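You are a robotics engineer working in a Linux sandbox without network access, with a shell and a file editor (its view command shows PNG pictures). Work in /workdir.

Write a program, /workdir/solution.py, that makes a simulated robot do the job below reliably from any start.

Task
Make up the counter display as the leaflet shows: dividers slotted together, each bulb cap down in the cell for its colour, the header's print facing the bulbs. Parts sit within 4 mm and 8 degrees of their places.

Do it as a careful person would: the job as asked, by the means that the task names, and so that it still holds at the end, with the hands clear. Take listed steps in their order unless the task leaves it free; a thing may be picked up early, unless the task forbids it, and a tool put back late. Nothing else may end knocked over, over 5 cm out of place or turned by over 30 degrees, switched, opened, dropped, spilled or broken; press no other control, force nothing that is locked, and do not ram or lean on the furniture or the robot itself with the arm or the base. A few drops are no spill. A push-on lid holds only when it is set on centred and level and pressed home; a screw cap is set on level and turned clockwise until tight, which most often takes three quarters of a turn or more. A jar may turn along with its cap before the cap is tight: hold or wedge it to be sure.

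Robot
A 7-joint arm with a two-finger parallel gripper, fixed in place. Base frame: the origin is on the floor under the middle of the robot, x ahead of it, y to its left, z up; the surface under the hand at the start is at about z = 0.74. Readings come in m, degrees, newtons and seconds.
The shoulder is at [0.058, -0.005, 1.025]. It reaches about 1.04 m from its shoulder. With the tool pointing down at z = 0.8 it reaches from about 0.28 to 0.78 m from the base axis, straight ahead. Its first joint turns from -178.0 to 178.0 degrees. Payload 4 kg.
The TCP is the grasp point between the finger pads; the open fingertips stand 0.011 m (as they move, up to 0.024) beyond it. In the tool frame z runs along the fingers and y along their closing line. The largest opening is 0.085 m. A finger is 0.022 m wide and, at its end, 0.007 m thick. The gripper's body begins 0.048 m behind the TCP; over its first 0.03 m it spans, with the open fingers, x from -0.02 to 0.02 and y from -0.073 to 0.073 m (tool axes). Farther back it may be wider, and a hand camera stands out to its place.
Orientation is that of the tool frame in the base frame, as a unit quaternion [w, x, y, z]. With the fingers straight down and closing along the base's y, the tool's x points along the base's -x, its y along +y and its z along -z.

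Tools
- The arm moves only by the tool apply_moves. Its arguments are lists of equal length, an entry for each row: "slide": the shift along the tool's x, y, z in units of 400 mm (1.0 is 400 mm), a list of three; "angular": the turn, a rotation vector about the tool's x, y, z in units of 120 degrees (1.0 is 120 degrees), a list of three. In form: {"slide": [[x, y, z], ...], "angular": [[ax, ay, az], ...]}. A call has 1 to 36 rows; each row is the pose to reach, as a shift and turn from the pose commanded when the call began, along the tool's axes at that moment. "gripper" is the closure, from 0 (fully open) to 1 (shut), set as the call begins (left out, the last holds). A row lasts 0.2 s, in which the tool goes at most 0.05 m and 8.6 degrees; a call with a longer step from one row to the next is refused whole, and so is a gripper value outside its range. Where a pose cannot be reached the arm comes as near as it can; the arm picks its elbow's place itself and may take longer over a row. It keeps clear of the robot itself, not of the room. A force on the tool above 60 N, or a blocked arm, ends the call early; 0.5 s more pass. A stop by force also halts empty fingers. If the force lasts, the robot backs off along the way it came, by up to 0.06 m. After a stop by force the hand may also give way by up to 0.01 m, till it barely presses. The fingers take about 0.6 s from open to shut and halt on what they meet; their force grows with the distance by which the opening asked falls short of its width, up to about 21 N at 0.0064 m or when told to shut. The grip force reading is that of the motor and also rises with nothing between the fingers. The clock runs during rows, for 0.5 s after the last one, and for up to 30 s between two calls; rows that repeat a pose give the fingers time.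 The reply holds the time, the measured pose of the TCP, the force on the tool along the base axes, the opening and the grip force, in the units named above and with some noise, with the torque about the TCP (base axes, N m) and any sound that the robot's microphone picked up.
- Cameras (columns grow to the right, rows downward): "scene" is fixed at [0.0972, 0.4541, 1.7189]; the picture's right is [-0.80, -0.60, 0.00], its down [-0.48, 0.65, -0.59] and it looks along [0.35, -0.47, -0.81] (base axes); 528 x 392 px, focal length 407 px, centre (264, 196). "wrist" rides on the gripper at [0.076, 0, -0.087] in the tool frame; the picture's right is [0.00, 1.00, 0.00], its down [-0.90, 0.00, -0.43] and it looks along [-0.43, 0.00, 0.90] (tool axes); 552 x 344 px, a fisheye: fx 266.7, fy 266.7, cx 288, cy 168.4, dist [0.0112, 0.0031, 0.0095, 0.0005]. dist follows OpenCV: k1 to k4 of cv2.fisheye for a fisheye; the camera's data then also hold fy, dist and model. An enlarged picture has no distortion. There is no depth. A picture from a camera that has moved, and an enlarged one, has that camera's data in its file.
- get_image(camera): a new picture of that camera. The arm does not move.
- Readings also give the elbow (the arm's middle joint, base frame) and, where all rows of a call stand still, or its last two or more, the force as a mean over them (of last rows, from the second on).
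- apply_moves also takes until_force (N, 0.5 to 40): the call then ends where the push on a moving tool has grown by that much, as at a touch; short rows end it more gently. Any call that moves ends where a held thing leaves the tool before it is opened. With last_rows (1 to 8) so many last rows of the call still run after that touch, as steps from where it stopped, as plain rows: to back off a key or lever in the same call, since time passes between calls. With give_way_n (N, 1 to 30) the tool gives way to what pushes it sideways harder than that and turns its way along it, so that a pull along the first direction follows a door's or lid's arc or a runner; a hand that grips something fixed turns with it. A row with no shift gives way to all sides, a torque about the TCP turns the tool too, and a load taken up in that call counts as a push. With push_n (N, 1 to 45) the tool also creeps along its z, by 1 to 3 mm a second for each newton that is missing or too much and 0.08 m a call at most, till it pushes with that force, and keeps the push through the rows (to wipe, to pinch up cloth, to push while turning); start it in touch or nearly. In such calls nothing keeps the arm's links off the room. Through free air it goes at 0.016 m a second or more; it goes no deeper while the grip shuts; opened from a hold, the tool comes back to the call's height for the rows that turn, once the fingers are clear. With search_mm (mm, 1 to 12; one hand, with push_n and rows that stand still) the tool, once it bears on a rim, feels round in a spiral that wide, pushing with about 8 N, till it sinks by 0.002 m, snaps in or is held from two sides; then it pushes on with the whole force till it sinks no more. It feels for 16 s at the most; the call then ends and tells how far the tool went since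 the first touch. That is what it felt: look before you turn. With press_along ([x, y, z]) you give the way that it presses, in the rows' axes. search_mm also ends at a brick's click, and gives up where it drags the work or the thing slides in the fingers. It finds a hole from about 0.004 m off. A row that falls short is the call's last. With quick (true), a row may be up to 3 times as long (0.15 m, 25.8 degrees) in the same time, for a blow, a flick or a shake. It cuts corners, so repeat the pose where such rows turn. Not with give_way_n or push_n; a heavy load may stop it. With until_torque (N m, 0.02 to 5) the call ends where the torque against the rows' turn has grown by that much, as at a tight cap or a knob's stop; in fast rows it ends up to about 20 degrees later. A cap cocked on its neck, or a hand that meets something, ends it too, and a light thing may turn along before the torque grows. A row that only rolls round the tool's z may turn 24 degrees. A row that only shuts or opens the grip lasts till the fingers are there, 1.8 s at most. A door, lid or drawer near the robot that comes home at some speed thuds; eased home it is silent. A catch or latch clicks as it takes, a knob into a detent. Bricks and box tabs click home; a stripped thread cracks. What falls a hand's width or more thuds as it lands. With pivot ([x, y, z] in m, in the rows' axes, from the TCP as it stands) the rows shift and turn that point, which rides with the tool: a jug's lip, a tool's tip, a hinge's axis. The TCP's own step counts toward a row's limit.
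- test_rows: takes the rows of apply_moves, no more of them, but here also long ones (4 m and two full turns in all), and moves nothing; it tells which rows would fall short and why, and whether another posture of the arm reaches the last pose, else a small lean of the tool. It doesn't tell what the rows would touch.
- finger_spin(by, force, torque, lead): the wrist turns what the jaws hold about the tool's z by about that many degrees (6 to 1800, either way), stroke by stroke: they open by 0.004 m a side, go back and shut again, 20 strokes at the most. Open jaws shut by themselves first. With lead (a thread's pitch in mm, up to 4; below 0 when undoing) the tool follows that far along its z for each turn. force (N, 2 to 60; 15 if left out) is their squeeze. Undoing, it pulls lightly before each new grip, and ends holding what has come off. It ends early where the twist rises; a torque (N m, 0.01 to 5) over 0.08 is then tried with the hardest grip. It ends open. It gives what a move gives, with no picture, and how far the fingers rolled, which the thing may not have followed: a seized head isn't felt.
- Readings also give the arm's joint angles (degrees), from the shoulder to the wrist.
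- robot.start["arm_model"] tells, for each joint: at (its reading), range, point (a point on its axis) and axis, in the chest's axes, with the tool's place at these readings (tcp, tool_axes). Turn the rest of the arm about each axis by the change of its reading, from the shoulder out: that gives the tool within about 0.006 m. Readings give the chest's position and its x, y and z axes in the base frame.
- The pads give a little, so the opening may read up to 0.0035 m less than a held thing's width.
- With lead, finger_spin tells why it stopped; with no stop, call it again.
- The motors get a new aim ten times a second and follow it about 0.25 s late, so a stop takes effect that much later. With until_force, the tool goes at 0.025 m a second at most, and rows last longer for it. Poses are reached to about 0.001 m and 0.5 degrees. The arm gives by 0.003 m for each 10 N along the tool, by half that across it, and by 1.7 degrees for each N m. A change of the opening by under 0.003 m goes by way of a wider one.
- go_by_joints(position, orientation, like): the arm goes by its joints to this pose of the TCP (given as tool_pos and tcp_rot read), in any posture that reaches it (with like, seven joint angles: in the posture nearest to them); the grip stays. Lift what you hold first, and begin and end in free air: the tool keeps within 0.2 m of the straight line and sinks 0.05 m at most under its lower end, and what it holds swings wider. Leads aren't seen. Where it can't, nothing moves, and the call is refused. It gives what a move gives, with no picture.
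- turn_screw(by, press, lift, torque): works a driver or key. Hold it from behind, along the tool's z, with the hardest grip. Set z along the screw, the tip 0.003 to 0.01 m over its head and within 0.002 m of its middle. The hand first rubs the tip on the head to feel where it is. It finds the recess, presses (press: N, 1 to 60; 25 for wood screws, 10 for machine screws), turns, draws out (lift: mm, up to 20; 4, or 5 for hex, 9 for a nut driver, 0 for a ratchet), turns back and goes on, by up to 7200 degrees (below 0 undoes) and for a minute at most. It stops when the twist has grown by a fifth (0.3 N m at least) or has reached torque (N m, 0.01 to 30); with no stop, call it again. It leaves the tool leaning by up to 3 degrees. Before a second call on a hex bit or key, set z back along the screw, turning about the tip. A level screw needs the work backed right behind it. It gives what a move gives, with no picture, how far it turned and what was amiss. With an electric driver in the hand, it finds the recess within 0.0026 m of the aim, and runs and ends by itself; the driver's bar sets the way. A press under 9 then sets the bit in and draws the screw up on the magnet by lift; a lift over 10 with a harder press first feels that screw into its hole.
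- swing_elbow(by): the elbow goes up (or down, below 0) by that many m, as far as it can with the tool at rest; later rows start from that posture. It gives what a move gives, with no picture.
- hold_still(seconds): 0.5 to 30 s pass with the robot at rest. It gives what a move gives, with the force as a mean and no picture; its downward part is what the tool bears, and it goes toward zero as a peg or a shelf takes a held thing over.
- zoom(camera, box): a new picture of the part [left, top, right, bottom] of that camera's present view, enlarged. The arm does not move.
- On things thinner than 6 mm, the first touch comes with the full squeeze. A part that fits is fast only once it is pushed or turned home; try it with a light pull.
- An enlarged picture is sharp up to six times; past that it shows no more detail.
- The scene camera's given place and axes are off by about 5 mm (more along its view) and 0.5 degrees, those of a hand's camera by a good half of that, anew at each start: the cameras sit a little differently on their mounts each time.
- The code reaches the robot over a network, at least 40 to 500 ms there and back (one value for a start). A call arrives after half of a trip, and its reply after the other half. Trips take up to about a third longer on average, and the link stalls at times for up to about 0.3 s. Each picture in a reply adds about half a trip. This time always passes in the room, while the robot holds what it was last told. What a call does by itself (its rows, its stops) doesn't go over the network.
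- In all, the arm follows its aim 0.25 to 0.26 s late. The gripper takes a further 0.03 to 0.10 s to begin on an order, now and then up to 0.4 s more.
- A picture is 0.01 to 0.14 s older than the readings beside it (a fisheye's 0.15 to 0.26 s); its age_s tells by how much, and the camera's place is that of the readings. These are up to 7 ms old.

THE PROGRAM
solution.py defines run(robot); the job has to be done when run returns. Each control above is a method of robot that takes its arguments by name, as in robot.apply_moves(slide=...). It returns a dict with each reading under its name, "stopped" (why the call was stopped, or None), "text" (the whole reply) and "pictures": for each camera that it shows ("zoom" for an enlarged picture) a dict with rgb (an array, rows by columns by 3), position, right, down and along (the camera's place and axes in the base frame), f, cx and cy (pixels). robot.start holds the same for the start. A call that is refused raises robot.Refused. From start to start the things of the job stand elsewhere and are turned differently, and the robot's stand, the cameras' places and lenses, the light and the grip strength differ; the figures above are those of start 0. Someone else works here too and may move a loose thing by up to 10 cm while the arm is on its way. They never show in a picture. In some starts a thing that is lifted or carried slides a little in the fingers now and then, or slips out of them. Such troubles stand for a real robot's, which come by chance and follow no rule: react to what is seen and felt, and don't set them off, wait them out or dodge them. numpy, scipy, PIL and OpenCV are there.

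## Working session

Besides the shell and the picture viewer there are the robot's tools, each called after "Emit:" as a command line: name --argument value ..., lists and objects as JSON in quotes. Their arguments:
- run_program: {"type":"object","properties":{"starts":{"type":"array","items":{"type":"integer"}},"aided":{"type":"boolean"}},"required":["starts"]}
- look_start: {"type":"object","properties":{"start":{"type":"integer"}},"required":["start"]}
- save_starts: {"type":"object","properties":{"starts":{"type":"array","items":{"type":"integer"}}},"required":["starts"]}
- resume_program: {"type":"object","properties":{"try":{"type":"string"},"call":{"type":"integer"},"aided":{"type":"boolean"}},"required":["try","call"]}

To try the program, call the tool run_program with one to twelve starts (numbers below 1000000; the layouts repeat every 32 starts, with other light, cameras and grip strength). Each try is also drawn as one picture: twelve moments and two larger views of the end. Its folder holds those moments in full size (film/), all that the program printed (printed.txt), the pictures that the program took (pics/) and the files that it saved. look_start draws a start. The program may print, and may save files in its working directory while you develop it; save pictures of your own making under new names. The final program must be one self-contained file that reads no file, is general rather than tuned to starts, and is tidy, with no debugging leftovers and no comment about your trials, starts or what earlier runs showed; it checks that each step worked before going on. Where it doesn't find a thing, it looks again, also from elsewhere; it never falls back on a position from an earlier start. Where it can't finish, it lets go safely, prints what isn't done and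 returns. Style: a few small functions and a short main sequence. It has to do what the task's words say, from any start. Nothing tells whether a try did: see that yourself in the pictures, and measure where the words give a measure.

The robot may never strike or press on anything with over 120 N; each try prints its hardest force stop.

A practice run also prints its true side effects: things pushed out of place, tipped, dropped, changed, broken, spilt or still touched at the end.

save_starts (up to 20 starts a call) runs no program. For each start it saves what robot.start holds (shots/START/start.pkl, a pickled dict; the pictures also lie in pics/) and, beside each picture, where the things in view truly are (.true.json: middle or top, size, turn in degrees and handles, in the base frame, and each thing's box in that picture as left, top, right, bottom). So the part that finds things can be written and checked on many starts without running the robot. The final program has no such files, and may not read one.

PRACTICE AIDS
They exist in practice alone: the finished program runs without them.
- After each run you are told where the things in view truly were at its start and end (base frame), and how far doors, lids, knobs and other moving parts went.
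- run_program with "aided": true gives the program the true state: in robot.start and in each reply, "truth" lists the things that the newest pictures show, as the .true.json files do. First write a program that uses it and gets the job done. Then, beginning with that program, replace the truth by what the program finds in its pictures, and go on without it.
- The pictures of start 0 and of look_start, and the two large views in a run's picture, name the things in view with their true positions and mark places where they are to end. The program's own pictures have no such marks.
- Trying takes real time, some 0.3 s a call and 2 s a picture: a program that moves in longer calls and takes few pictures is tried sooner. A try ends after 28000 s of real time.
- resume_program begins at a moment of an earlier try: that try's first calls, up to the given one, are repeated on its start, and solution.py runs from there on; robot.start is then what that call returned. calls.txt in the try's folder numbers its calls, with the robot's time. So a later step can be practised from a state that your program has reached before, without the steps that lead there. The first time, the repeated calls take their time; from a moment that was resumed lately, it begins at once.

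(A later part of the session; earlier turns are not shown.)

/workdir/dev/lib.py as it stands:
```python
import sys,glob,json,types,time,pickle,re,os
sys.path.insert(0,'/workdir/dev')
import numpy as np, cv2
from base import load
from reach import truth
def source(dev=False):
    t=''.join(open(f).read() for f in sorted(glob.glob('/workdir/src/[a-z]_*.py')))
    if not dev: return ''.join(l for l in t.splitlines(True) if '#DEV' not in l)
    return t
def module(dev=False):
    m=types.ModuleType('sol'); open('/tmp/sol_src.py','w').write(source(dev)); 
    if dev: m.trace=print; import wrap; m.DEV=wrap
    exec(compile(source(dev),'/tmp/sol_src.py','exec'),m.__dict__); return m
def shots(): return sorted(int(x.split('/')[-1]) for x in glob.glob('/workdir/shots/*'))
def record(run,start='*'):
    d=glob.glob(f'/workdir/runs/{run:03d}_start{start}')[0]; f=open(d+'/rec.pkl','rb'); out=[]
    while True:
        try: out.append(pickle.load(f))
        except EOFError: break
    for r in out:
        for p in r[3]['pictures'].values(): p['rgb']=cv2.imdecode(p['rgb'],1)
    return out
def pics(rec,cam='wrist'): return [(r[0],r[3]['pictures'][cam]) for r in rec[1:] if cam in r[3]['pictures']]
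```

```bash
cd /workdir && cat src/f_put.py src/g_cards.py src/h_bulbs.py
```

```text
# ---------------------------------------------------------------- putting a thing into the tray

EASY_REACH = 0.48


def aim(bench, seat, held, outline, measure):
    """Carries the thing in the hand over its seat in the tray's frame and looks at both. held is its pose in
    the tool frame, and is returned as refined by measure(view, pose)."""
    arm = bench.arm
    for looked_from_above in (False, True):
        arm.load = placed(held, outline)
        arm.travel(shift(z=HOVER - placed(seat, outline)[:, 2].min()) @ bench.tray @ seat @ inv(held))
        view = arm.look()
        tray, seen = fit_tray([view], bench.tray, arm.mount, bench.filled)[0], measure(view, view.tool @ held)
        trace('   held', None if seen is None else (inv(held) @ inv(view.tool) @ seen)[:3, 3], 'tray', None if tray is None else (inv(bench.tray) @ tray)[:2, 3]) #DEV
        DEV.held(view.tool, held, seen) #DEV
        held = held if seen is None else inv(view.tool) @ seen
        bench.tray = bench.tray if tray is None else tray
        if tray is not None or looked_from_above:
            return held
        find_tray(bench)


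def put(bench, seat, held, outline, entry, measure):
    """Lowers the thing in the hand to its seat; entry is how far above it the thing may first touch.
    True once it is down, with the hand still shut."""
    arm = bench.arm
    for width in (4, 5, 7, 9):
        held = aim(bench, seat, held, outline, measure)
        down = bench.tray @ seat @ inv(held)
        if arm.feel(shift(z=entry + 0.004) @ down):
            arm.trim(shift(z=entry + 0.004) @ down)
            arm.feel(shift(z=-entry - 0.008) @ arm.pose, 5.0, 0.003)
        trace('   short of seat', arm.measured[2, 3] - down[2, 3]) #DEV
        for options in ({}, {}, {"search_mm": width}):
            if 0.005 < arm.measured[2, 3] - down[2, 3] < entry:
                arm.press(**options)
                trace('NOTE pressed', len(options), round((arm.measured[2, 3] - down[2, 3]) * 1000)) #DEV
        if arm.measured[2, 3] - down[2, 3] < 0.005:
            return True
        arm.line(shift(z=0.015) @ arm.pose)
    return False


def free_spot(arm):
    """Looks for a roomy place on the table that is easy to reach: near the hand, else farther to either side."""
    step, spots = 0.005, []
    for azimuth in bearing(arm.pose[:3, 3] - SHOULDER) + np.array([0, -25, 25]):
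        target = SHOULDER + placed(turn(UP, azimuth), (EASY_REACH, 0, TABLE - SHOULDER[2]))
        view = look_at(arm, target, 0.4)
        bare, places = view.from_above(view.table(), target, 0.3, TABLE, step)
        room = step * cv2.distanceTransform(np.pad(bare > 0.5, 1).astype(np.uint8), cv2.DIST_L2, 5)[1:-1, 1:-1]
        merit = np.minimum(room, 0.09) - 2.5 * (norm((places - SHOULDER)[..., :2], axis=-1) - EASY_REACH) ** 2
        spots.append((merit.max(), places.reshape(-1, 3)[merit.argmax()]))
        trace('NOTE free spot', spots[-1], room.ravel()[merit.argmax()]) #DEV
        if merit.max() > 0.055:
            break
    return max(spots, key=lambda entry: entry[0])[1]


def put_aside(arm):
    """Lowers the thing in the hand onto a free part of the table, and lets go."""
    carried = turn(UP, -bearing(arm.pose[:3, 3] - SHOULDER)) @ shift(*-arm.pose[:3, 3]) @ arm.pose
    spot = free_spot(arm)
    pose = turn(UP, bearing(spot - SHOULDER)) @ carried
    arm.travel(shift(*spot + (0.07 - placed(pose, arm.load)[:, 2].min()) * UP) @ pose)
    arm.feel(shift(*spot + 0.025 * UP) @ pose, 6.0)
    let_go(arm, arm.opening + 0.015)


def let_go(arm, width):
    """Opens a little and draws the fingers out."""
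    arm.load = arm.load[:0]
    arm.grip(width)
    arm.line(shift(z=0.02) @ arm.pose @ shift(z=-0.03))


# ---------------------------------------------------------------- dividers and header

CARD_GAP = 0.019
# How a card is pinched: the grip's depth, the depth of the line that the hand leans about, its leans, its opening.
PINCHES = {"header": (0.014, 0.007, range(-18, 19, 3), CARD_GAP),
           "standing": (0.011, 0.016, range(-30, 31, 3), CARD_GAP),
           "lying": (0.011, 0.026, (-50, -45), 0.031)}
ASTRIDE = shift(0, 0.009, -0.018)  # from the pinch to where the fingers have both edges of a lying divider between them
GRIP_OFFSETS = {"long divider": np.arange(-0.091, 0.1, 0.013), "short divider": (-0.062, -0.014, 0, 0.014, 0.062),
                "header": np.arange(-0.108, 0.11, 0.012)}


def card_outline(kind):
    length, _, height = CARD_SIZE[kind]
    return strokes(box(-length / 2, length / 2, -height, 0), 8)[:, 0] @ turn(X, 90)[:3, :3].T


def plan_card_grip(bench, slot, card, seat, pinch):
    """Chooses how to hold a card: (tool in the card's frame, the hand's lean across the card, its seat), or None.
    The lean keeps the hand off the header or brings the card within reach; the card follows it once lifted."""
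    kind, (depth, hinge, rolls, opening) = RACK_SLOTS[slot], PINCHES[pinch]
    length, _, height = CARD_SIZE[kind]
    at_card, at_tray = bench.obstacles(slot), bench.obstacles(slot, walls=False)
    wide, narrow = hand_outline(opening), hand_outline(CARD_GAP)
    outline, rise = card_outline(kind), HOVER - seat[2, 3] + height

    def poses(offset, side, pitch, roll, flip):
        grip = shift(offset, 0, -depth) @ turn(Y, pitch) @ turn(UP, side) @ DOWN @ shift(z=-tips(0))
        return grip, shift(z=-hinge) @ turn(X, roll) @ shift(z=hinge), seat @ turn(UP, flip)

    def costs(offset, side, pitch, roll, flip):
        yield 60 * abs(offset) + 0.7 * abs(pitch) + 0.6 * abs(roll)
        yield 500 * abs(offset) if kind == "header" else sight(offset, side, pitch)
        yield placing(offset, side, pitch, flip)
        grip, lean, place = poses(offset, side, pitch, roll, flip)
        pick = card @ lean @ (ASTRIDE if pinch == "lying" else shift()) @ grip
        yield max(strain(pick), strain(pick @ shift(z=-0.045)), strain(shift(z=0.03) @ pick))
        yield abs(twist(pick) - twist(bench.tray @ place @ grip)) / 60
        yield crowding(np.r_[placed(pick, wide), placed(pick @ shift(z=-0.045), wide),
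                             placed(shift(z=0.03) @ card @ lean, outline)], at_card)

    @functools.cache
    def sight(offset, side, pitch):
        grip = poses(offset, side, pitch, 0, 0)[0]
        end = max(placed(inv(grip), [length / 2 * X, -length / 2 * X]), key=lambda point: point[0])
        slant = np.degrees(np.arctan2(CAMERA[0] - end[0], end[2] - CAMERA[2]))
        return 0.3 * abs(slant - 3) if -6 < slant < 25 else 25

    @functools.cache
    def placing(offset, side, pitch, flip):
        grip, _, place = poses(offset, side, pitch, 0, flip)
        down = bench.tray @ place @ grip
        return max(strain(down), strain(shift(z=rise) @ down)) + crowding(placed(down, narrow), at_tray)

    best = cheapest(itertools.product(GRIP_OFFSETS[kind], (0, 180), range(-35, 36, 5), rolls,
                                      (0,) if kind == "header" else (0, 180)), costs)
    return best and poses(*best)


def find_header_end(bench, slot):
    """Looks closely at one end of the header, as neither shows once the hand is over its middle."""
    card = bench.card(slot)
    for target in sorted(placed(card, [0.087 * X, -0.087 * X]), key=lambda point: -norm(point - bench.tray[:3, 3])):
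        view = look_at(bench.arm, target, 0.17)
        seen = fit_card(view, "header", card)
        seen = seen if seen is None else fit_ends(view, "header", seen)
        DEV.card(seen, "header") #DEV
        if seen is not None:
            bench.rack = seen @ inv(card) @ bench.rack
            return True
    return False


def search_dividers(view, bench, yaws):
    """Finds the rack by its dividers. Its last place is favoured, lest a missing one pass for a shift by one slot."""
    found = [(favour * score, rack) for half, favour in ((0.01, 1.2), (0.14, 1.0))
             for score, rack in search_rack(view, bench.slots[:-1], bench.rack[:2, 3], half, yaws, 0.002)]
    return sorted(found, key=lambda entry: -entry[0])


def find_card(bench, slot):
    """Looks for the rack from above, by the cards that are still in it."""
    header, yaws = RACK_SLOTS[slot] == "header", bearing(bench.rack[:, 0]) + np.arange(-40, 41, 2)
    if header and find_header_end(bench, slot):
        return True
    ahead = placed(bench.card(slot), -0.03 * header * Y)
    for distance, angle in ((0.28, None), (0.36, 90), (0.36, 270)):
        view = look_at(bench.arm, ahead, distance, angle)
        found = search_header(view, ahead[:2], yaws) if header else search_dividers(view, bench, yaws)
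        trace('   rack', [round(float(s), 2) for s, _ in found], found and apart(found[0][1], bench.rack)) #DEV
        if found and found[0][0] > 0.27:
            bench.rack = found[0][1]
            if not header or find_header_end(bench, slot):
                return True
    return False


def lift_card(arm, kind, pose, held):
    """Pinches a card at the tool's pose and lifts it; held is the card's pose in the tool frame. True if it came."""
    if arm.feel(pose) and 0.0012 < arm.grip(0) < 0.009:
        arm.load = placed(held, card_outline(kind))
        if arm.line(shift(z=0.03) @ arm.pose, 0.008):
            return True
    let_go(arm, CARD_GAP)
    return False


def take_card(bench, slot, seat):
    """Lifts the card out of the rack. Returns its seat and its pose in the tool frame, or None."""
    arm, kind = bench.arm, RACK_SLOTS[slot]
    if not find_card(bench, slot):
        return None
    plan = plan_card_grip(bench, slot, bench.card(slot), seat, "header" if kind == "header" else "standing")
    if plan is None:
        raise Unfinished(f"a {kind} is out of reach")
    grip, lean, place = plan
    arm.travel(bench.card(slot) @ lean @ grip @ shift(z=-0.045), CARD_GAP)
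    view = arm.look()
    card = fit_card(view, kind, bench.card(slot))
    if card is None or apart(card, bench.card(slot)) > 0.01:
        return None
    seen = None if kind == "header" else fit_ends(view, kind, card)
    card = card if seen is None else seen
    DEV.card(card, kind) #DEV
    bench.rack = card @ inv(bench.card(slot)) @ bench.rack
    return (place, inv(grip)) if lift_card(arm, kind, card @ lean @ grip, inv(grip)) else None


# ---------------------------------------------------------------- bulbs

BULB_GAP, DEEP, SHALLOW = 0.064, 0.008, -0.003  # the opening, and how far the fingertips go past the globe's middle
ANY_YAW = range(0, 360, 15)
ACROSS, ASKEW = ([yaw for yaw in ANY_YAW if abs(wrap(2 * yaw)) <= 2 * limit] for limit in (15, 45))
BULB_OUTLINE = np.r_[ring(GLOBE, 8), ring(CAP_RADIUS, 4) - STEM * UP]


def plan_bulb_grip(bench, view, bulb, cell, yaws, depth=DEEP):
    """Chooses how to hold a bulb: (tool in the bulb's frame, its seat), or None. The hand is pitched to reach
    far, and to take a lying bulb so that it can be turned upright."""
    at_bulb, at_tray = bench.obstacles(cell), bench.obstacles(cell, walls=False)
    wide, narrow, now = hand_outline(BULB_GAP), hand_outline(2 * GLOBE + 0.005), bench.arm.joints[6] + 180
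    cluttered = 1 - view.table()

    def poses(yaw, pitch, corner):
        grip = turn(UP, yaw) @ turn(Y, pitch) @ DOWN @ shift(z=depth - tips(2 * GLOBE))
        return grip, in_cell(cell) @ turn(UP, corner - yaw)

    def costs(yaw, pitch, corner):
        yield pitch ** 2 / 60
        grip, seat = poses(yaw, pitch, corner)
        pick, down = bulb @ grip, bench.tray @ seat @ grip
        yield 110 * (1 + pick[2, 2])
        yield max(strain(pick), strain(pick @ shift(z=-0.06)), strain(shift(z=0.03) @ pick))
        yield max(strain(down), strain(shift(z=HOVER - SEAT) @ down))
        yield (abs(twist(pick) - now) + abs(twist(pick) - twist(down))) / 30
        hand = placed(pick, wide)
        yield crowding(hand, at_bulb)
        yield crowding(placed(shift(z=0.005) @ down, narrow), at_tray)
        low = hand[hand[:, 2] < FLOOR + 0.003]
        yield 2 * sample(cluttered, view.pixels(low)[None]).sum() if len(low) else 0

    best = cheapest(itertools.product(yaws, range(-56, 57, 4), (45, 135, 225, 315)), costs)
    return best and poses(*best)


def measure_bulb(view, colour, bulb):
    """Finds how far a held bulb has slid up or down. The reach is short, lest a bulb behind it pass for its rim."""
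    miss, sight = globe_miss(view, colour, bulb[:3, 3], reach=1 / 6), unit(bulb[:3, 3] - view.origin)
    return None if miss is None else shift(z=miss[2] / (1.1 - sight[2] ** 2)) @ bulb


def reach_for_bulb(arm, colour, bulb, grip, doubt):
    """Puts the open fingers round a bulb that must be within doubt of its pose. Returns its refined pose, or None."""
    arm.travel(bulb @ grip @ shift(z=-0.06), BULB_GAP)
    miss = globe_miss(arm.look(), colour, bulb[:3, 3])
    DEV.bulb(bulb, miss) #DEV
    if miss is None or norm(miss) > doubt:
        return None
    bulb = shift(*0.6 * miss[:2]) @ bulb
    if arm.feel(bulb @ grip):
        return bulb
    let_go(arm, BULB_GAP)
    return None


def lift_bulb(arm, colour, bulb, grip, doubt):
    """Grips and lifts a bulb. Returns its pose in the tool frame, or None."""
    bulb = reach_for_bulb(arm, colour, bulb, grip, doubt)
    if bulb is None:
        return None
    if 0.038 < arm.grip(0) < 0.05:
        held = inv(arm.measured) @ bulb
        arm.load = placed(held, BULB_OUTLINE)
        if arm.line(shift(z=0.03) @ arm.pose, 0.012):
            return held
    let_go(arm, BULB_GAP)
    return None


def seat_bulb(bench, colour, seat, held):
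    """Puts the bulb in the hand into its cell. True if it stays there once it is let go."""
    arm = bench.arm
    if not put(bench, seat, held, BULB_OUTLINE, FLOOR - SEAT, lambda view, bulb: measure_bulb(view, colour, bulb)):
        put_aside(arm)
        return False
    trace('   off centre', ((arm.measured @ held - bench.tray @ seat)[:3, 3] * 1000).round(1)) #DEV
    arm.trim(bench.tray @ seat @ inv(held), held[:3, 3])
    let_go(arm, 2 * GLOBE + 0.005)
    miss = globe_miss(arm.look(), colour, (bench.tray @ seat)[:3, 3])
    trace('   seated miss', None if miss is None else (miss * 1000).round(1)) #DEV
    return miss is not None and norm(miss) < 0.009


def bring_bulb(bench, colour, centre, cell, second_try):
    """One try at bringing the bulb last seen at the centre to the cell. A bulb that cannot be turned upright
    from where it rests is first laid somewhere better. False if the hand has not lifted it."""
    view = look_at(bench.arm, centre, 0.22)
    bench.forget(centre)
    bench.note_bulbs(view)
    near = [other for other in bench.bulbs(colour) if norm((other - centre)[:2]) < 0.04]
    if not near:
        return False
    bulb, tilt = fit_bulb(view, colour, near[0])
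    bench.forget(bulb[:3, 3])
    awkward = tilt == LEANING or (tilt == LYING and second_try)
    direct = not awkward and plan_bulb_grip(bench, view, bulb, cell, ACROSS if tilt else ANY_YAW)
    if not direct:
        bulb = shift(*bulb[:3, 3]) @ turn(UP, bearing(bulb[:3, 0]))
    plan = direct or plan_bulb_grip(bench, view, bulb, cell, *((ASKEW, SHALLOW) if tilt == LYING else (ACROSS, DEEP)))
    held = plan and lift_bulb(bench.arm, colour, bulb, plan[0], 0.003 if direct else 0.008)
    if held is None:
        bench.loose.append((colour, bulb[:3, 3]))
        return False
    if not direct:
        put_aside(bench.arm)
    elif seat_bulb(bench, colour, plan[1], held):
        bench.filled += 1
    return True


def set_bulb(bench, colour):
    """Fills the next cell with a bulb of the colour."""
    arm, index, misses = bench.arm, bench.filled, 0
    for _ in range(10):
        known = find_bulbs(bench, colour)
        try:
            handled = bring_bulb(bench, colour, known[misses // 2 % len(known)], CELLS[index], misses % 2)
        except Slipped as trouble:
            print(f"Going after a {colour} bulb again: {trouble}.")
            trace('NOTE bulb slipped') #DEV
            handled = True
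            let_go(arm, BULB_GAP)
        if bench.filled > index:
            return
        misses = 0 if handled else misses + 1
        if handled:
            bench.note_bulbs(look_at(arm, arm.pose[:3, 3] * [1, 1, 0] + (TABLE + GLOBE) * UP, 0.3))
    raise Unfinished(f"a {colour} bulb could not be put into its cell")


def straighten(bench, view, colour, cell, lean):
    """Stands up a bulb that leans in its hole: the closing fingers push it one way, the hand draws it the other."""
    arm, upright = bench.arm, bench.tray @ in_cell(cell)
    plan = plan_bulb_grip(bench, view, shift(*lean) @ upright, cell, ANY_YAW, 0.003)
    if plan and reach_for_bulb(arm, colour, shift(*lean) @ upright, plan[0], 0.004) is not None:
        down = upright @ plan[0]
        arm.line(arm.pose @ shift(y=(inv(arm.measured) @ down)[1, 3]), 0.003)
        arm.grip(0)
        arm.trim(down, np.zeros(3))
        arm.press()
        let_go(arm, 2 * GLOBE + 0.005)


def check_bulbs(bench):
    """Looks at the filled cells from above until every bulb stands upright in its own."""
    for limit in np.linspace(0.003, 0.0045, 7):
        view = find_tray(bench)
        leans = [globe_lean(view, colour, (bench.tray @ in_cell(cell))[:3, 3])
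                 for colour, cell in zip(bench.plan, CELLS[:bench.filled])]
        trace('   leans', [None if lean is None else round(float(norm(lean)) * 1000, 1) for lean in leans]) #DEV
        if all(lean is not None and norm(lean) < limit for lean in leans):
            return
        worst = np.argmax([0 if lean is None else norm(lean) for lean in leans])
        if leans[worst] is not None and norm(leans[worst]) >= limit:
            trace('NOTE straighten', worst, (leans[worst] * 1000).round(1)) #DEV
            straighten(bench, view, bench.plan[worst], CELLS[worst], leans[worst])
    raise Unfinished("a bulb does not stand upright in its cell")
```

```bash
cd /workdir && cat src/h_stray.py src/i_seat.py src/z_main.py
```

```text
# ---------------------------------------------------------------- a divider that has fallen over

EDGE_GAP = 0.031


def measure_strip(arm, kind, guess):
    """The pose of a lying divider from a close look, or None."""
    view = look_along(arm, guess, 0.23)
    score, strip = search_strip(view, kind, guess[:2, 3], 0.04, bearing(guess[:, 0]) + np.arange(-15, 16))
    DEV.strip(score, fit_strip(view, kind, strip) if score > 0.45 else None, kind) #DEV
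    return fit_strip(view, kind, strip) if score > 0.45 else None


def find_stray(bench, slot):
    """Looks under the hand, at the rack and at the tray for a divider that lies on its face."""
    arm, kind, looked = bench.arm, RACK_SLOTS[slot], []
    card = bench.card(slot)
    below = shift(*(arm.pose - card)[:2, 3]) @ card
    for place in (below, card, between(card, bench.tray @ shift(z=RIM), 0.5), bench.tray @ shift(z=RIM)):
        if all(norm((place - other)[:2, 3]) > 0.1 for other in looked):
            looked.append(place)
            score, guess = search_strip(look_along(arm, place, 0.34), kind, place[:2, 3], 0.14, np.arange(0, 180, 2))
            trace('   stray', score, guess[:3, 3] if score else '') #DEV
            strip = measure_strip(arm, kind, guess) if score > 0.42 else None
            if strip is not None:
                return strip
    return None


def on_edge(strip):
    """The pose that a lying divider would have if it were stood up on its bottom edge."""
    height = CARD_SIZE["long divider"][2]
    return strip @ shift(0, -height / 2, height)


def rests(kind):
    """Places in the tray's frame where a divider can lie with room under it: from the front wall to the
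    back wall, or across the long dividers."""
    slope = np.degrees(np.arctan2(BACK_RIM - RIM, TRAY_BACK - TRAY_FRONT)) if kind == "long divider" else 0
    offsets = (0.004,) if slope else (-0.008, -0.02)
    return [shift(x, y, (RIM + BACK_RIM) / 2) @ turn(X, slope) @ turn(UP, yaw)
            for x in (0.04, 0.09) for y in offsets for yaw in (90, 270)]


def plan_edge_grip(bench, slot, strip, seat):
    """Chooses how to hold a lying divider between its edges: (tool in its frame, the hand's lean across it, where
    to lay it), or None. Only the fingertips may brush against the next card in the rack."""
    kind, hand, solids = RACK_SLOTS[slot], hand_outline(EDGE_GAP), bench.obstacles(slot)
    (length, _, height), body = CARD_SIZE[kind], hand[hand[:, 2] < tips(EDGE_GAP) - 0.02]
    rack = solid(bench.rack, (-0.075, -0.1, 0), (0.075, 0.14, RACK_TOP), 0.003)
    bare = [rack] + bench.obstacles(slot, margin=0.0)[1:]
    places = [rest for rest in rests(kind) if plan_card_grip(bench, slot, on_edge(bench.tray @ rest), seat, "lying")]
    trace('   places', len(places)) #DEV

    def grip(offset, pitch, roll, side):
        room = placed(strip, offset * X)[2] - TABLE - np.sin(np.radians(np.abs([pitch, roll]))) @ (0.011, 0.024)
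        return shift(offset, 0, -min(0.013, room)) @ turn(Y, pitch) @ turn(UP, side) @ DOWN @ shift(z=-tips(height))

    def reaching(pose):
        return max(strain(pose), strain(pose @ shift(z=-0.04)), strain(shift(z=0.04) @ pose))

    @functools.cache
    def picking(offset, pitch, roll, side):
        pick = strip @ turn(X, roll) @ grip(offset, pitch, roll, side)
        cost = reaching(pick) + crowding(placed(pick, hand), bare)
        return cost if cost == np.inf else cost + crowding(
            np.r_[placed(pick, body), placed(pick @ shift(z=-0.03), body)], solids[1:])

    def costs(offset, pitch, roll, side, index):
        on_table = placed(strip, offset * X)[2] < TABLE + 0.008
        yield 100 * abs(offset)
        yield 5 * (abs(pitch) + abs(roll)) if on_table else 0.5 * abs(pitch) + (roll - 12) ** 2 / 15
        yield picking(offset, pitch, roll, side)
        down = bench.tray @ places[index] @ grip(offset, pitch, roll, side)
        yield reaching(down)
        yield crowding(placed(down, hand), solids)

    offsets = np.linspace(-1, 1, 17) * (length / 2 - 0.003)
    options = itertools.product(offsets, range(-40, 41, 8), range(-12, 29, 4), (0, 180), range(len(places)))
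    best = cheapest(options, costs)
    trace('NOTE edge plan', best, best and [round(float(c), 1) for c in costs(*best)]) #DEV
    return best and (grip(*best[:4]), turn(X, best[2]), places[best[4]])


def lay_on_tray(bench, slot, strip, seat):
    """Lifts a lying divider by its edges and lays it across the tray. Returns its pose there, or None.
    One that has flipped round between the pads is let go at a slant, so that it falls flat."""
    arm, (length, _, height) = bench.arm, CARD_SIZE[RACK_SLOTS[slot]]
    plan = plan_edge_grip(bench, slot, strip, seat)
    if plan is None:
        raise Unfinished(f"a fallen {RACK_SLOTS[slot]} is out of reach")
    (grip, lean, rest), outline = plan, strokes(box(-length / 2, length / 2, -height / 2, height / 2), 8)[:, 0]
    pick = strip @ lean @ grip
    arm.travel(pick @ shift(z=-0.04), EDGE_GAP)
    arm.trim(pick @ shift(z=-0.04), np.zeros(3))
    arm.feel(shift(*(arm.pose - arm.measured)[:2, 3]) @ pick, 3.0, 0.003)
    trace('NOTE edge grip off', (arm.measured - pick)[:3, 3]) #DEV
    if not 0.0012 < arm.grip(0) < 1.15 * height:
        let_go(arm, EDGE_GAP)
        return None
    held = inv(shift(z=min(0.003, (arm.measured - pick)[2, 3])) @ grip)
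    arm.load = placed(held, outline)
    arm.line(shift(z=0.035) @ arm.pose, 0.008)
    aim(bench, rest, held, outline, lambda view, strip: None)
    arm.feel(shift(z=-0.004) @ bench.tray @ rest @ inv(held), 3.0)
    if arm.opening < height / 2:
        trace('NOTE flipped') #DEV
        arm.line(shift(z=0.004) @ arm.pose @ held @ turn(X, 30) @ inv(held))
    let_go(arm, EDGE_GAP + 0.004)
    return bench.tray @ rest


def stand_up(arm, card, lean, grip):
    """Squeezes a divider that lies on the tray, with the hand leaning so that its edges slide round, then turns
    it upright. The upper finger keeps still, as a stop for the bottom edge. False if something is in the way."""
    hinge, astride = shift(z=PINCHES["lying"][1]), card @ lean @ ASTRIDE @ grip
    arm.travel(astride @ shift(z=-0.045), EDGE_GAP)
    if not arm.feel(astride):
        let_go(arm, EDGE_GAP)
        return False
    arm.trim(astride, np.zeros(3))
    for width in (0.018, 0.0135, 0.009, 0.005):
        arm.grip(width)
        hand = shift(0, width / 2, ASTRIDE[2, 3]) @ grip
        arm.line(card @ lean @ hand)
    return arm.glide([card @ inv(hinge) @ turn(turn_of(lean), share) @ hinge @ hand for share in np.linspace(1, 0, 10)])


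def take_stray(bench, slot, strip, seat):
    """Takes a lying divider by way of the tray, where a finger can get under it. Returns as take_card does."""
    arm, kind = bench.arm, RACK_SLOTS[slot]
    rest = lay_on_tray(bench, slot, strip, seat)
    strip = None if rest is None else measure_strip(arm, kind, rest)
    if strip is None:
        return None
    card = on_edge(rest @ standing(*placed(inv(rest), strip[:3, 3])[:2], bearing((inv(rest) @ strip)[:, 0])))
    plan = plan_card_grip(bench, slot, card, seat, "lying")
    if plan is None:
        return None
    grip, lean, place = plan
    lifted = stand_up(arm, card, lean, grip) and lift_card(arm, kind, card @ grip, inv(grip))
    return (place, inv(grip)) if lifted else None


# ---------------------------------------------------------------- seating the cards

def stands_seated(bench, kind, seat):
    """Looks from the side, where a raised end shows as a shift of the divider's top edge."""
    card = bench.tray @ seat
    sides = [card @ shift(y=y) @ turn(UP, 90) for y in (0.13, -0.13)]
    view = look_along(bench.arm, min(sides, key=lambda side: abs(norm(side[:3, 3] - SHOULDER) - 0.5)), 0.19)
    tray, _ = fit_tray([view], bench.tray, bench.arm.mount)
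    card = card if tray is None else tray @ seat
    seen = fit_card(view, kind, card)
    ends = np.outer((-0.5, 0.5), CARD_SIZE[kind][0] * X)
    trace('   seated ends', None if seen is None else (placed(inv(card) @ seen, ends)[:, 1] * 1000).round(1)) #DEV
    return seen is not None and np.abs(placed(inv(card) @ seen, ends)[:, 1]).max() < 0.007


def seat_divider(bench, kind, seat, held):
    """Puts the divider in the hand into the tray, and lifts it again if it is not down at both ends."""
    arm, entry = bench.arm, RIM - FLOOR if kind == "long divider" else CARD_SIZE[kind][2]
    for _ in range(3):
        if not put(bench, seat, held, card_outline(kind), entry, lambda view, card: fit_ends(view, kind, card)):
            break
        released = arm.measured
        let_go(arm, 0.013)
        if stands_seated(bench, kind, seat):
            return
        trace('NOTE divider not seated') #DEV
        arm.travel(released @ shift(z=-0.045), CARD_GAP)
        if not lift_card(arm, kind, released, held):
            raise Slipped(f"a {kind} could not be lifted again")
    raise Unfinished(f"a {kind} would not go in")


def ease_header_in(bench, seat, held):
    """Lowers the header before the tray's back wall, leans it on the wall and eases it down into the slot. Where a
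    corner bears on the slot's end, the moment about the bottom edge tells which way to go. True once it is down."""
    arm, (along, back) = bench.arm, bench.tray[:3, :2].T
    down = bench.tray @ seat @ inv(held)
    lever = down[:3, 3] - placed(bench.tray @ seat, -CARD_SIZE["header"][2] * UP)
    before = shift(*(BACK_RIM - SEAT - 0.006) * UP - 0.005 * back) @ down
    if not arm.feel(before, 2.5):
        return False
    arm.trim(before)
    arm.line(shift(*0.009 * back) @ arm.pose, 0.003)
    for _ in range(40):
        offset = (arm.measured - down)[:3, 3]
        if offset[2] < 0.024 or abs(offset @ along) > 0.015:
            break
        arm.follow([shift(z=-0.002) @ arm.pose] * 3)
        moment = (arm.torque + np.cross(lever, arm.force)) @ back
        trace('   header at', ((arm.measured - down)[:3, 3] @ bench.tray[:3, :3] * 1000).round(1), arm.force, round(moment, 2)) #DEV
        if arm.force[2] > 5 or (arm.force[2] > 1.5 and abs(moment) > 0.22):
            trace('NOTE header sidestep', np.sign(moment)) #DEV
            lifted = shift(z=0.004) @ arm.pose
            arm.follow([lifted] + [shift(*0.004 * np.sign(moment) * along) @ lifted] * 2)
    arm.feel(shift(z=-0.028) @ arm.pose)
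    trace('   short of seat', arm.measured[2, 3] - down[2, 3]) #DEV
    return arm.measured[2, 3] - down[2, 3] < 0.012


def seat_header(bench, seat, held):
    """Puts the header in the hand into its slot, rests it on the back wall and checks that its print shows."""
    arm = bench.arm
    for _ in range(4):
        aim(bench, seat, held, card_outline("header"), lambda view, card: None)
        if ease_header_in(bench, seat, held):
            arm.line(shift(*0.002 * bench.tray[:3, 1]) @ arm.pose, 0.001)
            trace('   leaned', ((arm.measured @ held - bench.tray @ seat)[:3, 3] @ bench.tray[:3, :3] * 1000).round(1), arm.force) #DEV
            let_go(arm, 0.013)
            view = look_along(arm, bench.tray @ shift(0, -CELL, FLOOR) @ turn(UP, 90), 0.36)
            trace('NOTE header print', print_share(view, bench.tray @ seat)) #DEV
            if print_share(view, bench.tray @ seat) < 0.1:
                raise Unfinished("the header's print is not seen behind the bulbs")
            return
        arm.line(shift(z=0.04) @ arm.pose, 0.01)
    raise Unfinished("the header would not go in")


def set_card(bench, slot, seat):
    """Takes the card from its slot in the rack to its seat in the tray, and goes after it if it slips."""
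    kind = RACK_SLOTS[slot]
    for attempt in range(8):
        try:
            strip = find_stray(bench, slot) if attempt and kind != "header" else None
            taken = take_card(bench, slot, seat) if strip is None else take_stray(bench, slot, strip, seat)
            if taken is None:
                continue
            seat_header(bench, *taken) if kind == "header" else seat_divider(bench, kind, *taken)
            bench.slots.remove(slot)
            bench.seated.append((kind, seat))
            return
        except Slipped as trouble:
            print(f"Going after a {kind} again: {trouble}.")
            trace('NOTE card slipped') #DEV
            let_go(bench.arm, CARD_GAP)
    raise Unfinished(f"a {kind} could not be taken")


# ---------------------------------------------------------------- the job

def make_up_display(bench):
    survey(bench)
    read_leaflet(bench)
    find_rack(bench)
    top = FLOOR + CARD_SIZE["long divider"][2]
    for slot, y in ((0.042, CELL / 2), (0.084, -CELL / 2)):
        set_card(bench, slot, shift(0, y, top))
    for slot, x in ((0.0, -CELL), (-0.042, 0), (-0.084, CELL)):
        set_card(bench, slot, shift(x, 0, top) @ turn(UP, 90))
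    for row in np.reshape(bench.plan, (3, 4)):
        for colour in row:
            set_bulb(bench, colour)
        check_bulbs(bench)
    set_card(bench, max(RACK_SLOTS), shift(0, HEADER_SLOT, SEAT + CARD_SIZE["header"][2]))


def withdraw(arm):
    """Sets down what the hand still holds and raises the hand clear of everything."""
    with contextlib.suppress(Unfinished, Slipped, arm.robot.Refused):
        if len(arm.load):
            put_aside(arm)
    with contextlib.suppress(Unfinished, arm.robot.Refused):
        look_at(arm, arm.pose[:3, 3] * [1, 1, 0] + TABLE * UP, 0.4)


def run(robot):
    bench = Bench(Arm(robot))
    try:
        make_up_display(bench)
    except Exception as trouble:
        left = [RACK_SLOTS[slot] for slot in bench.slots] + ["bulb"] * (len(CELLS) - bench.filled)
        print(f"Not finished: {trouble}. Not in place:", ", ".join(f"{left.count(k)} x {k}" for k in sorted(set(left))))
        withdraw(bench.arm)
```

View /workdir/v/a.png

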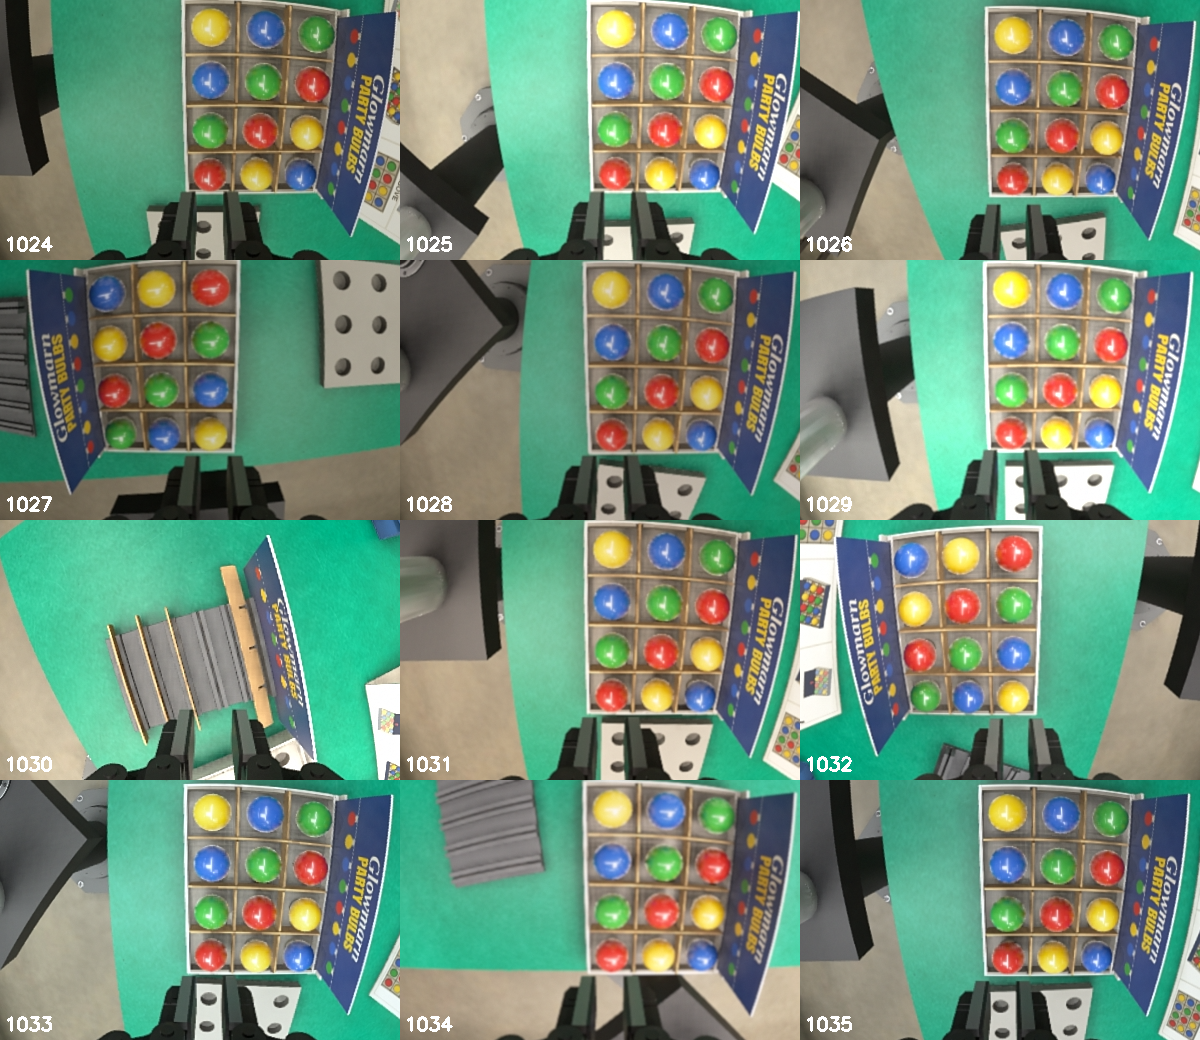

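```bash
cd /workdir && ls runs | tail -15; ls runs/054_start1030 runs/054_start1030/pics | head -80; cat runs/054_start1030/printed.txt | cut -c1-200 | head -120; cat dev/sheet.py dev/resume2.py dev/x_drop.py
```

```text
052_start1022
052_start1023
053_start1024
053_start1025
053_start1026
053_start1027
053_start1028
053_start1029
053_start1030
053_start1031
053_start1032
053_start1033
053_start1034
053_start1035
054_start1030
runs/054_start1030:
calls.txt
film
film.png
log.txt
pics
printed.txt
rec.pkl
solution.py

runs/054_start1030/pics:
056_wrist.json
056_wrist.png
058_wrist.json
058_wrist.png
061_wrist.json
061_wrist.png
063_wrist.json
063_wrist.png
066_wrist.json
066_wrist.png
068_wrist.json
068_wrist.png
077_wrist.json
077_wrist.png
084_wrist.json
084_wrist.png
086_wrist.json
086_wrist.png
089_wrist.json
089_wrist.png
091_wrist.json
091_wrist.png
094_wrist.json
094_wrist.png
096_wrist.json
096_wrist.png
099_wrist.json
099_wrist.png
101_wrist.json
101_wrist.png
103_wrist.json
103_wrist.png
106_wrist.json
106_wrist.png
108_wrist.json
108_wrist.png
111_wrist.json
111_wrist.png
113_wrist.json
113_wrist.png
115_wrist.json
115_wrist.png
118_wrist.json
118_wrist.png
120_wrist.json
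120_wrist.png
122_wrist.json
122_wrist.png
125_wrist.json
125_wrist.png
127_wrist.json
127_wrist.png
129_wrist.json
129_wrist.png
132_wrist.json
132_wrist.png
134_wrist.json
134_wrist.png
136_wrist.json
136_wrist.png
139_wrist.json
139_wrist.png
141_wrist.json
141_wrist.png
143_wrist.json
143_wrist.png
UNFINISHED a long divider could not be taken
calls 74 real s 138
"""sheet.py cols scale run:start:call ... -> v/a.png"""
from lib import *
cols,scale=int(sys.argv[1]),float(sys.argv[2]); ims=[]; cache={}
for a in sys.argv[3:]:
    r,s,n=map(int,a.split(':'))
    if (r,s) not in cache: cache[r,s]=dict(pics(record(r,s)))
    im=cache[r,s][n]['rgb'].copy(); im=cv2.resize(im,None,fx=scale,fy=scale,interpolation=cv2.INTER_CUBIC); cv2.putText(im,a,(4,14),0,.45,(255,255,0),1); ims.append(im)
while len(ims)%cols: ims.append(ims[0]*0)
cv2.imwrite('v/a.png',np.vstack([np.hstack(ims[i:i+cols]) for i in range(0,len(ims),cols)])[...,::-1])
"""resume2.py dir x y yaw cards_done [steps] -> dev/x_resume.py (starts with a search for a stray)"""
from lib import *
m=module(); d=sys.argv[1]; x,y,yaw=map(float,sys.argv[2:5]); cards=int(sys.argv[5]); steps=int(sys.argv[6]) if len(sys.argv)>6 else 1
P=[load(f) for f in sorted(glob.glob(f'/workdir/runs/{d}/pics/*wrist.png'))]
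cal=[m.View(p) for p in P[2:6]]
tray,mount=m.fit_tray(cal,m.standing(x,y,yaw)@m.shift(0,-0.0037),np.zeros(6),slack=1.0,reaches=(9,4,2,2)); gains=m.colour_gains(cal,tray)
V=[m.View(p,mount,gains) for p in P[:16]]
i,(plan,leaflet)=next((i,f) for i,f in ((i,m.read_plan(V[i])) for i in range(6,12)) if f)
v=V[i+2]; rack=m.search_rack(v,list(m.RACK_SLOTS)[:-1],v.origin[:2],0.25,np.arange(0,360,1),0.002)[0][1]
rack=max(rack,rack@m.turn(m.UP,180),key=lambda r:m.print_share(V[i+1],r@m.in_rack(0.125)))
c=m.fit_card(V[i+3],'long divider',rack@m.in_rack(0.042)); c=m.fit_ends(V[i+3],'long divider',c); rack=c@m.inv(m.in_rack(0.042))
A=lambda a:'np.array(%r)'%np.round(a,5).tolist()
print(rack[:2,3],m.bearing(rack[:,0]))
open('/workdir/dev/x_resume.py','w').write(f'''

_take_card = take_card
def take_card(*a, first=[1]):
    return first.pop() and None if first else _take_card(*a)


def run(robot):
    bench = Bench(Arm(robot)); arm = bench.arm
    arm.mount, arm.gains, bench.tray, bench.rack, bench.plan = {A(mount)}, {A(gains)}, {A(tray)}, {A(rack)}, {plan}
    face = {A(leaflet)} @ shift(z=PLAN_HEIGHT) @ turn(X, -LEAFLET_LEAN)
    arm.keep_off = [solid(face, (-0.342, 0, -0.045), (0.078, 0.15, 0.257), 0.008)]
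    top = FLOOR + CARD_SIZE["long divider"][2]
    jobs = [(slot, shift(0, y, top)) for slot, y in ((0.042, CELL / 2), (0.084, -CELL / 2))]
    jobs += [(slot, shift(x, 0, top) @ turn(UP, 90)) for slot, x in ((0.0, -CELL), (-0.042, 0), (-0.084, CELL))]
    for slot, seat in jobs[:{cards}]:
        bench.slots.remove(slot); bench.seated.append((RACK_SLOTS[slot], seat))
    try:
        for job in jobs[{cards}:][:{steps}]: set_card(bench, *job)
    except Unfinished as e:
        print('UNFINISHED', e)
''')


_lift_card = lift_card
DROPS = []
def lift_card(arm, kind, pose, held):
    ok = _lift_card(arm, kind, pose, held)
    if ok and DROPS and DROPS[0][0] == BENCH.count:
        _, mode, dy = DROPS.pop(0)
        trace('NOTE test drop', mode, dy)
        card = arm.pose @ held
        if mode == 'rack':
            side = BENCH.rack[:3, 1]
            arm.line(shift(*dy * side) @ arm.pose)
            c = shift(*card[:3, 3] + dy * side); arm.line(shift(z=-0.016) @ c @ turn(BENCH.rack[:3, 0], -3000 * dy) @ inv(c) @ arm.pose)
        elif mode == 'way':
            to = between(card, BENCH.tray @ shift(z=0.9), dy)
            arm.travel(shift(*(to - card)[:2, 3], 0.07) @ arm.pose)
        arm.load = arm.load[:0]
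        arm.grip(0.02)
        arm.robot.hold_still(seconds=1.0)
        raise Slipped
    return ok


def run(robot):
    global BENCH
    BENCH = bench = Bench(Arm(robot))
    survey(bench); read_leaflet(bench); find_rack(bench)
    rng = np.random.default_rng(int(abs(bench.tray[0, 3]) * 1e3) // 3 + SEED)
    DROPS[:] = [(0, 'rack', 0.005), (1, 'rack', float(rng.choice([-0.005, 0.005]))), (2, 'rack', -0.005)]
    top = FLOOR + CARD_SIZE["long divider"][2]
    jobs = [(slot, shift(0, y, top)) for slot, y in ((0.042, CELL / 2), (0.084, -CELL / 2))]
    jobs += [(slot, shift(x, 0, top) @ turn(UP, 90)) for slot, x in ((0.0, -CELL), (-0.042, 0), (-0.084, CELL))]
    try:
        for bench.count, (slot, seat) in enumerate(jobs[:max(WHICH) + 1]):
            set_card(bench, slot, seat)
    except Unfinished as e:
        print('UNFINISHED', e)
    look_at(bench.arm,placed(bench.tray,RIM*UP),0.45); t=DEV.truth('tray')[0]; T=inv(standing(*t['centre'][:2],t['yaw'])@shift(0,-0.0039))
    for h in DEV.truth('divider'): print(h['name'],(placed(T,h['centre'])*1000).round(1),h['tilt'],h['yaw']-t['yaw'])
SEED, WHICH = 0, (0, 1, 2)
```

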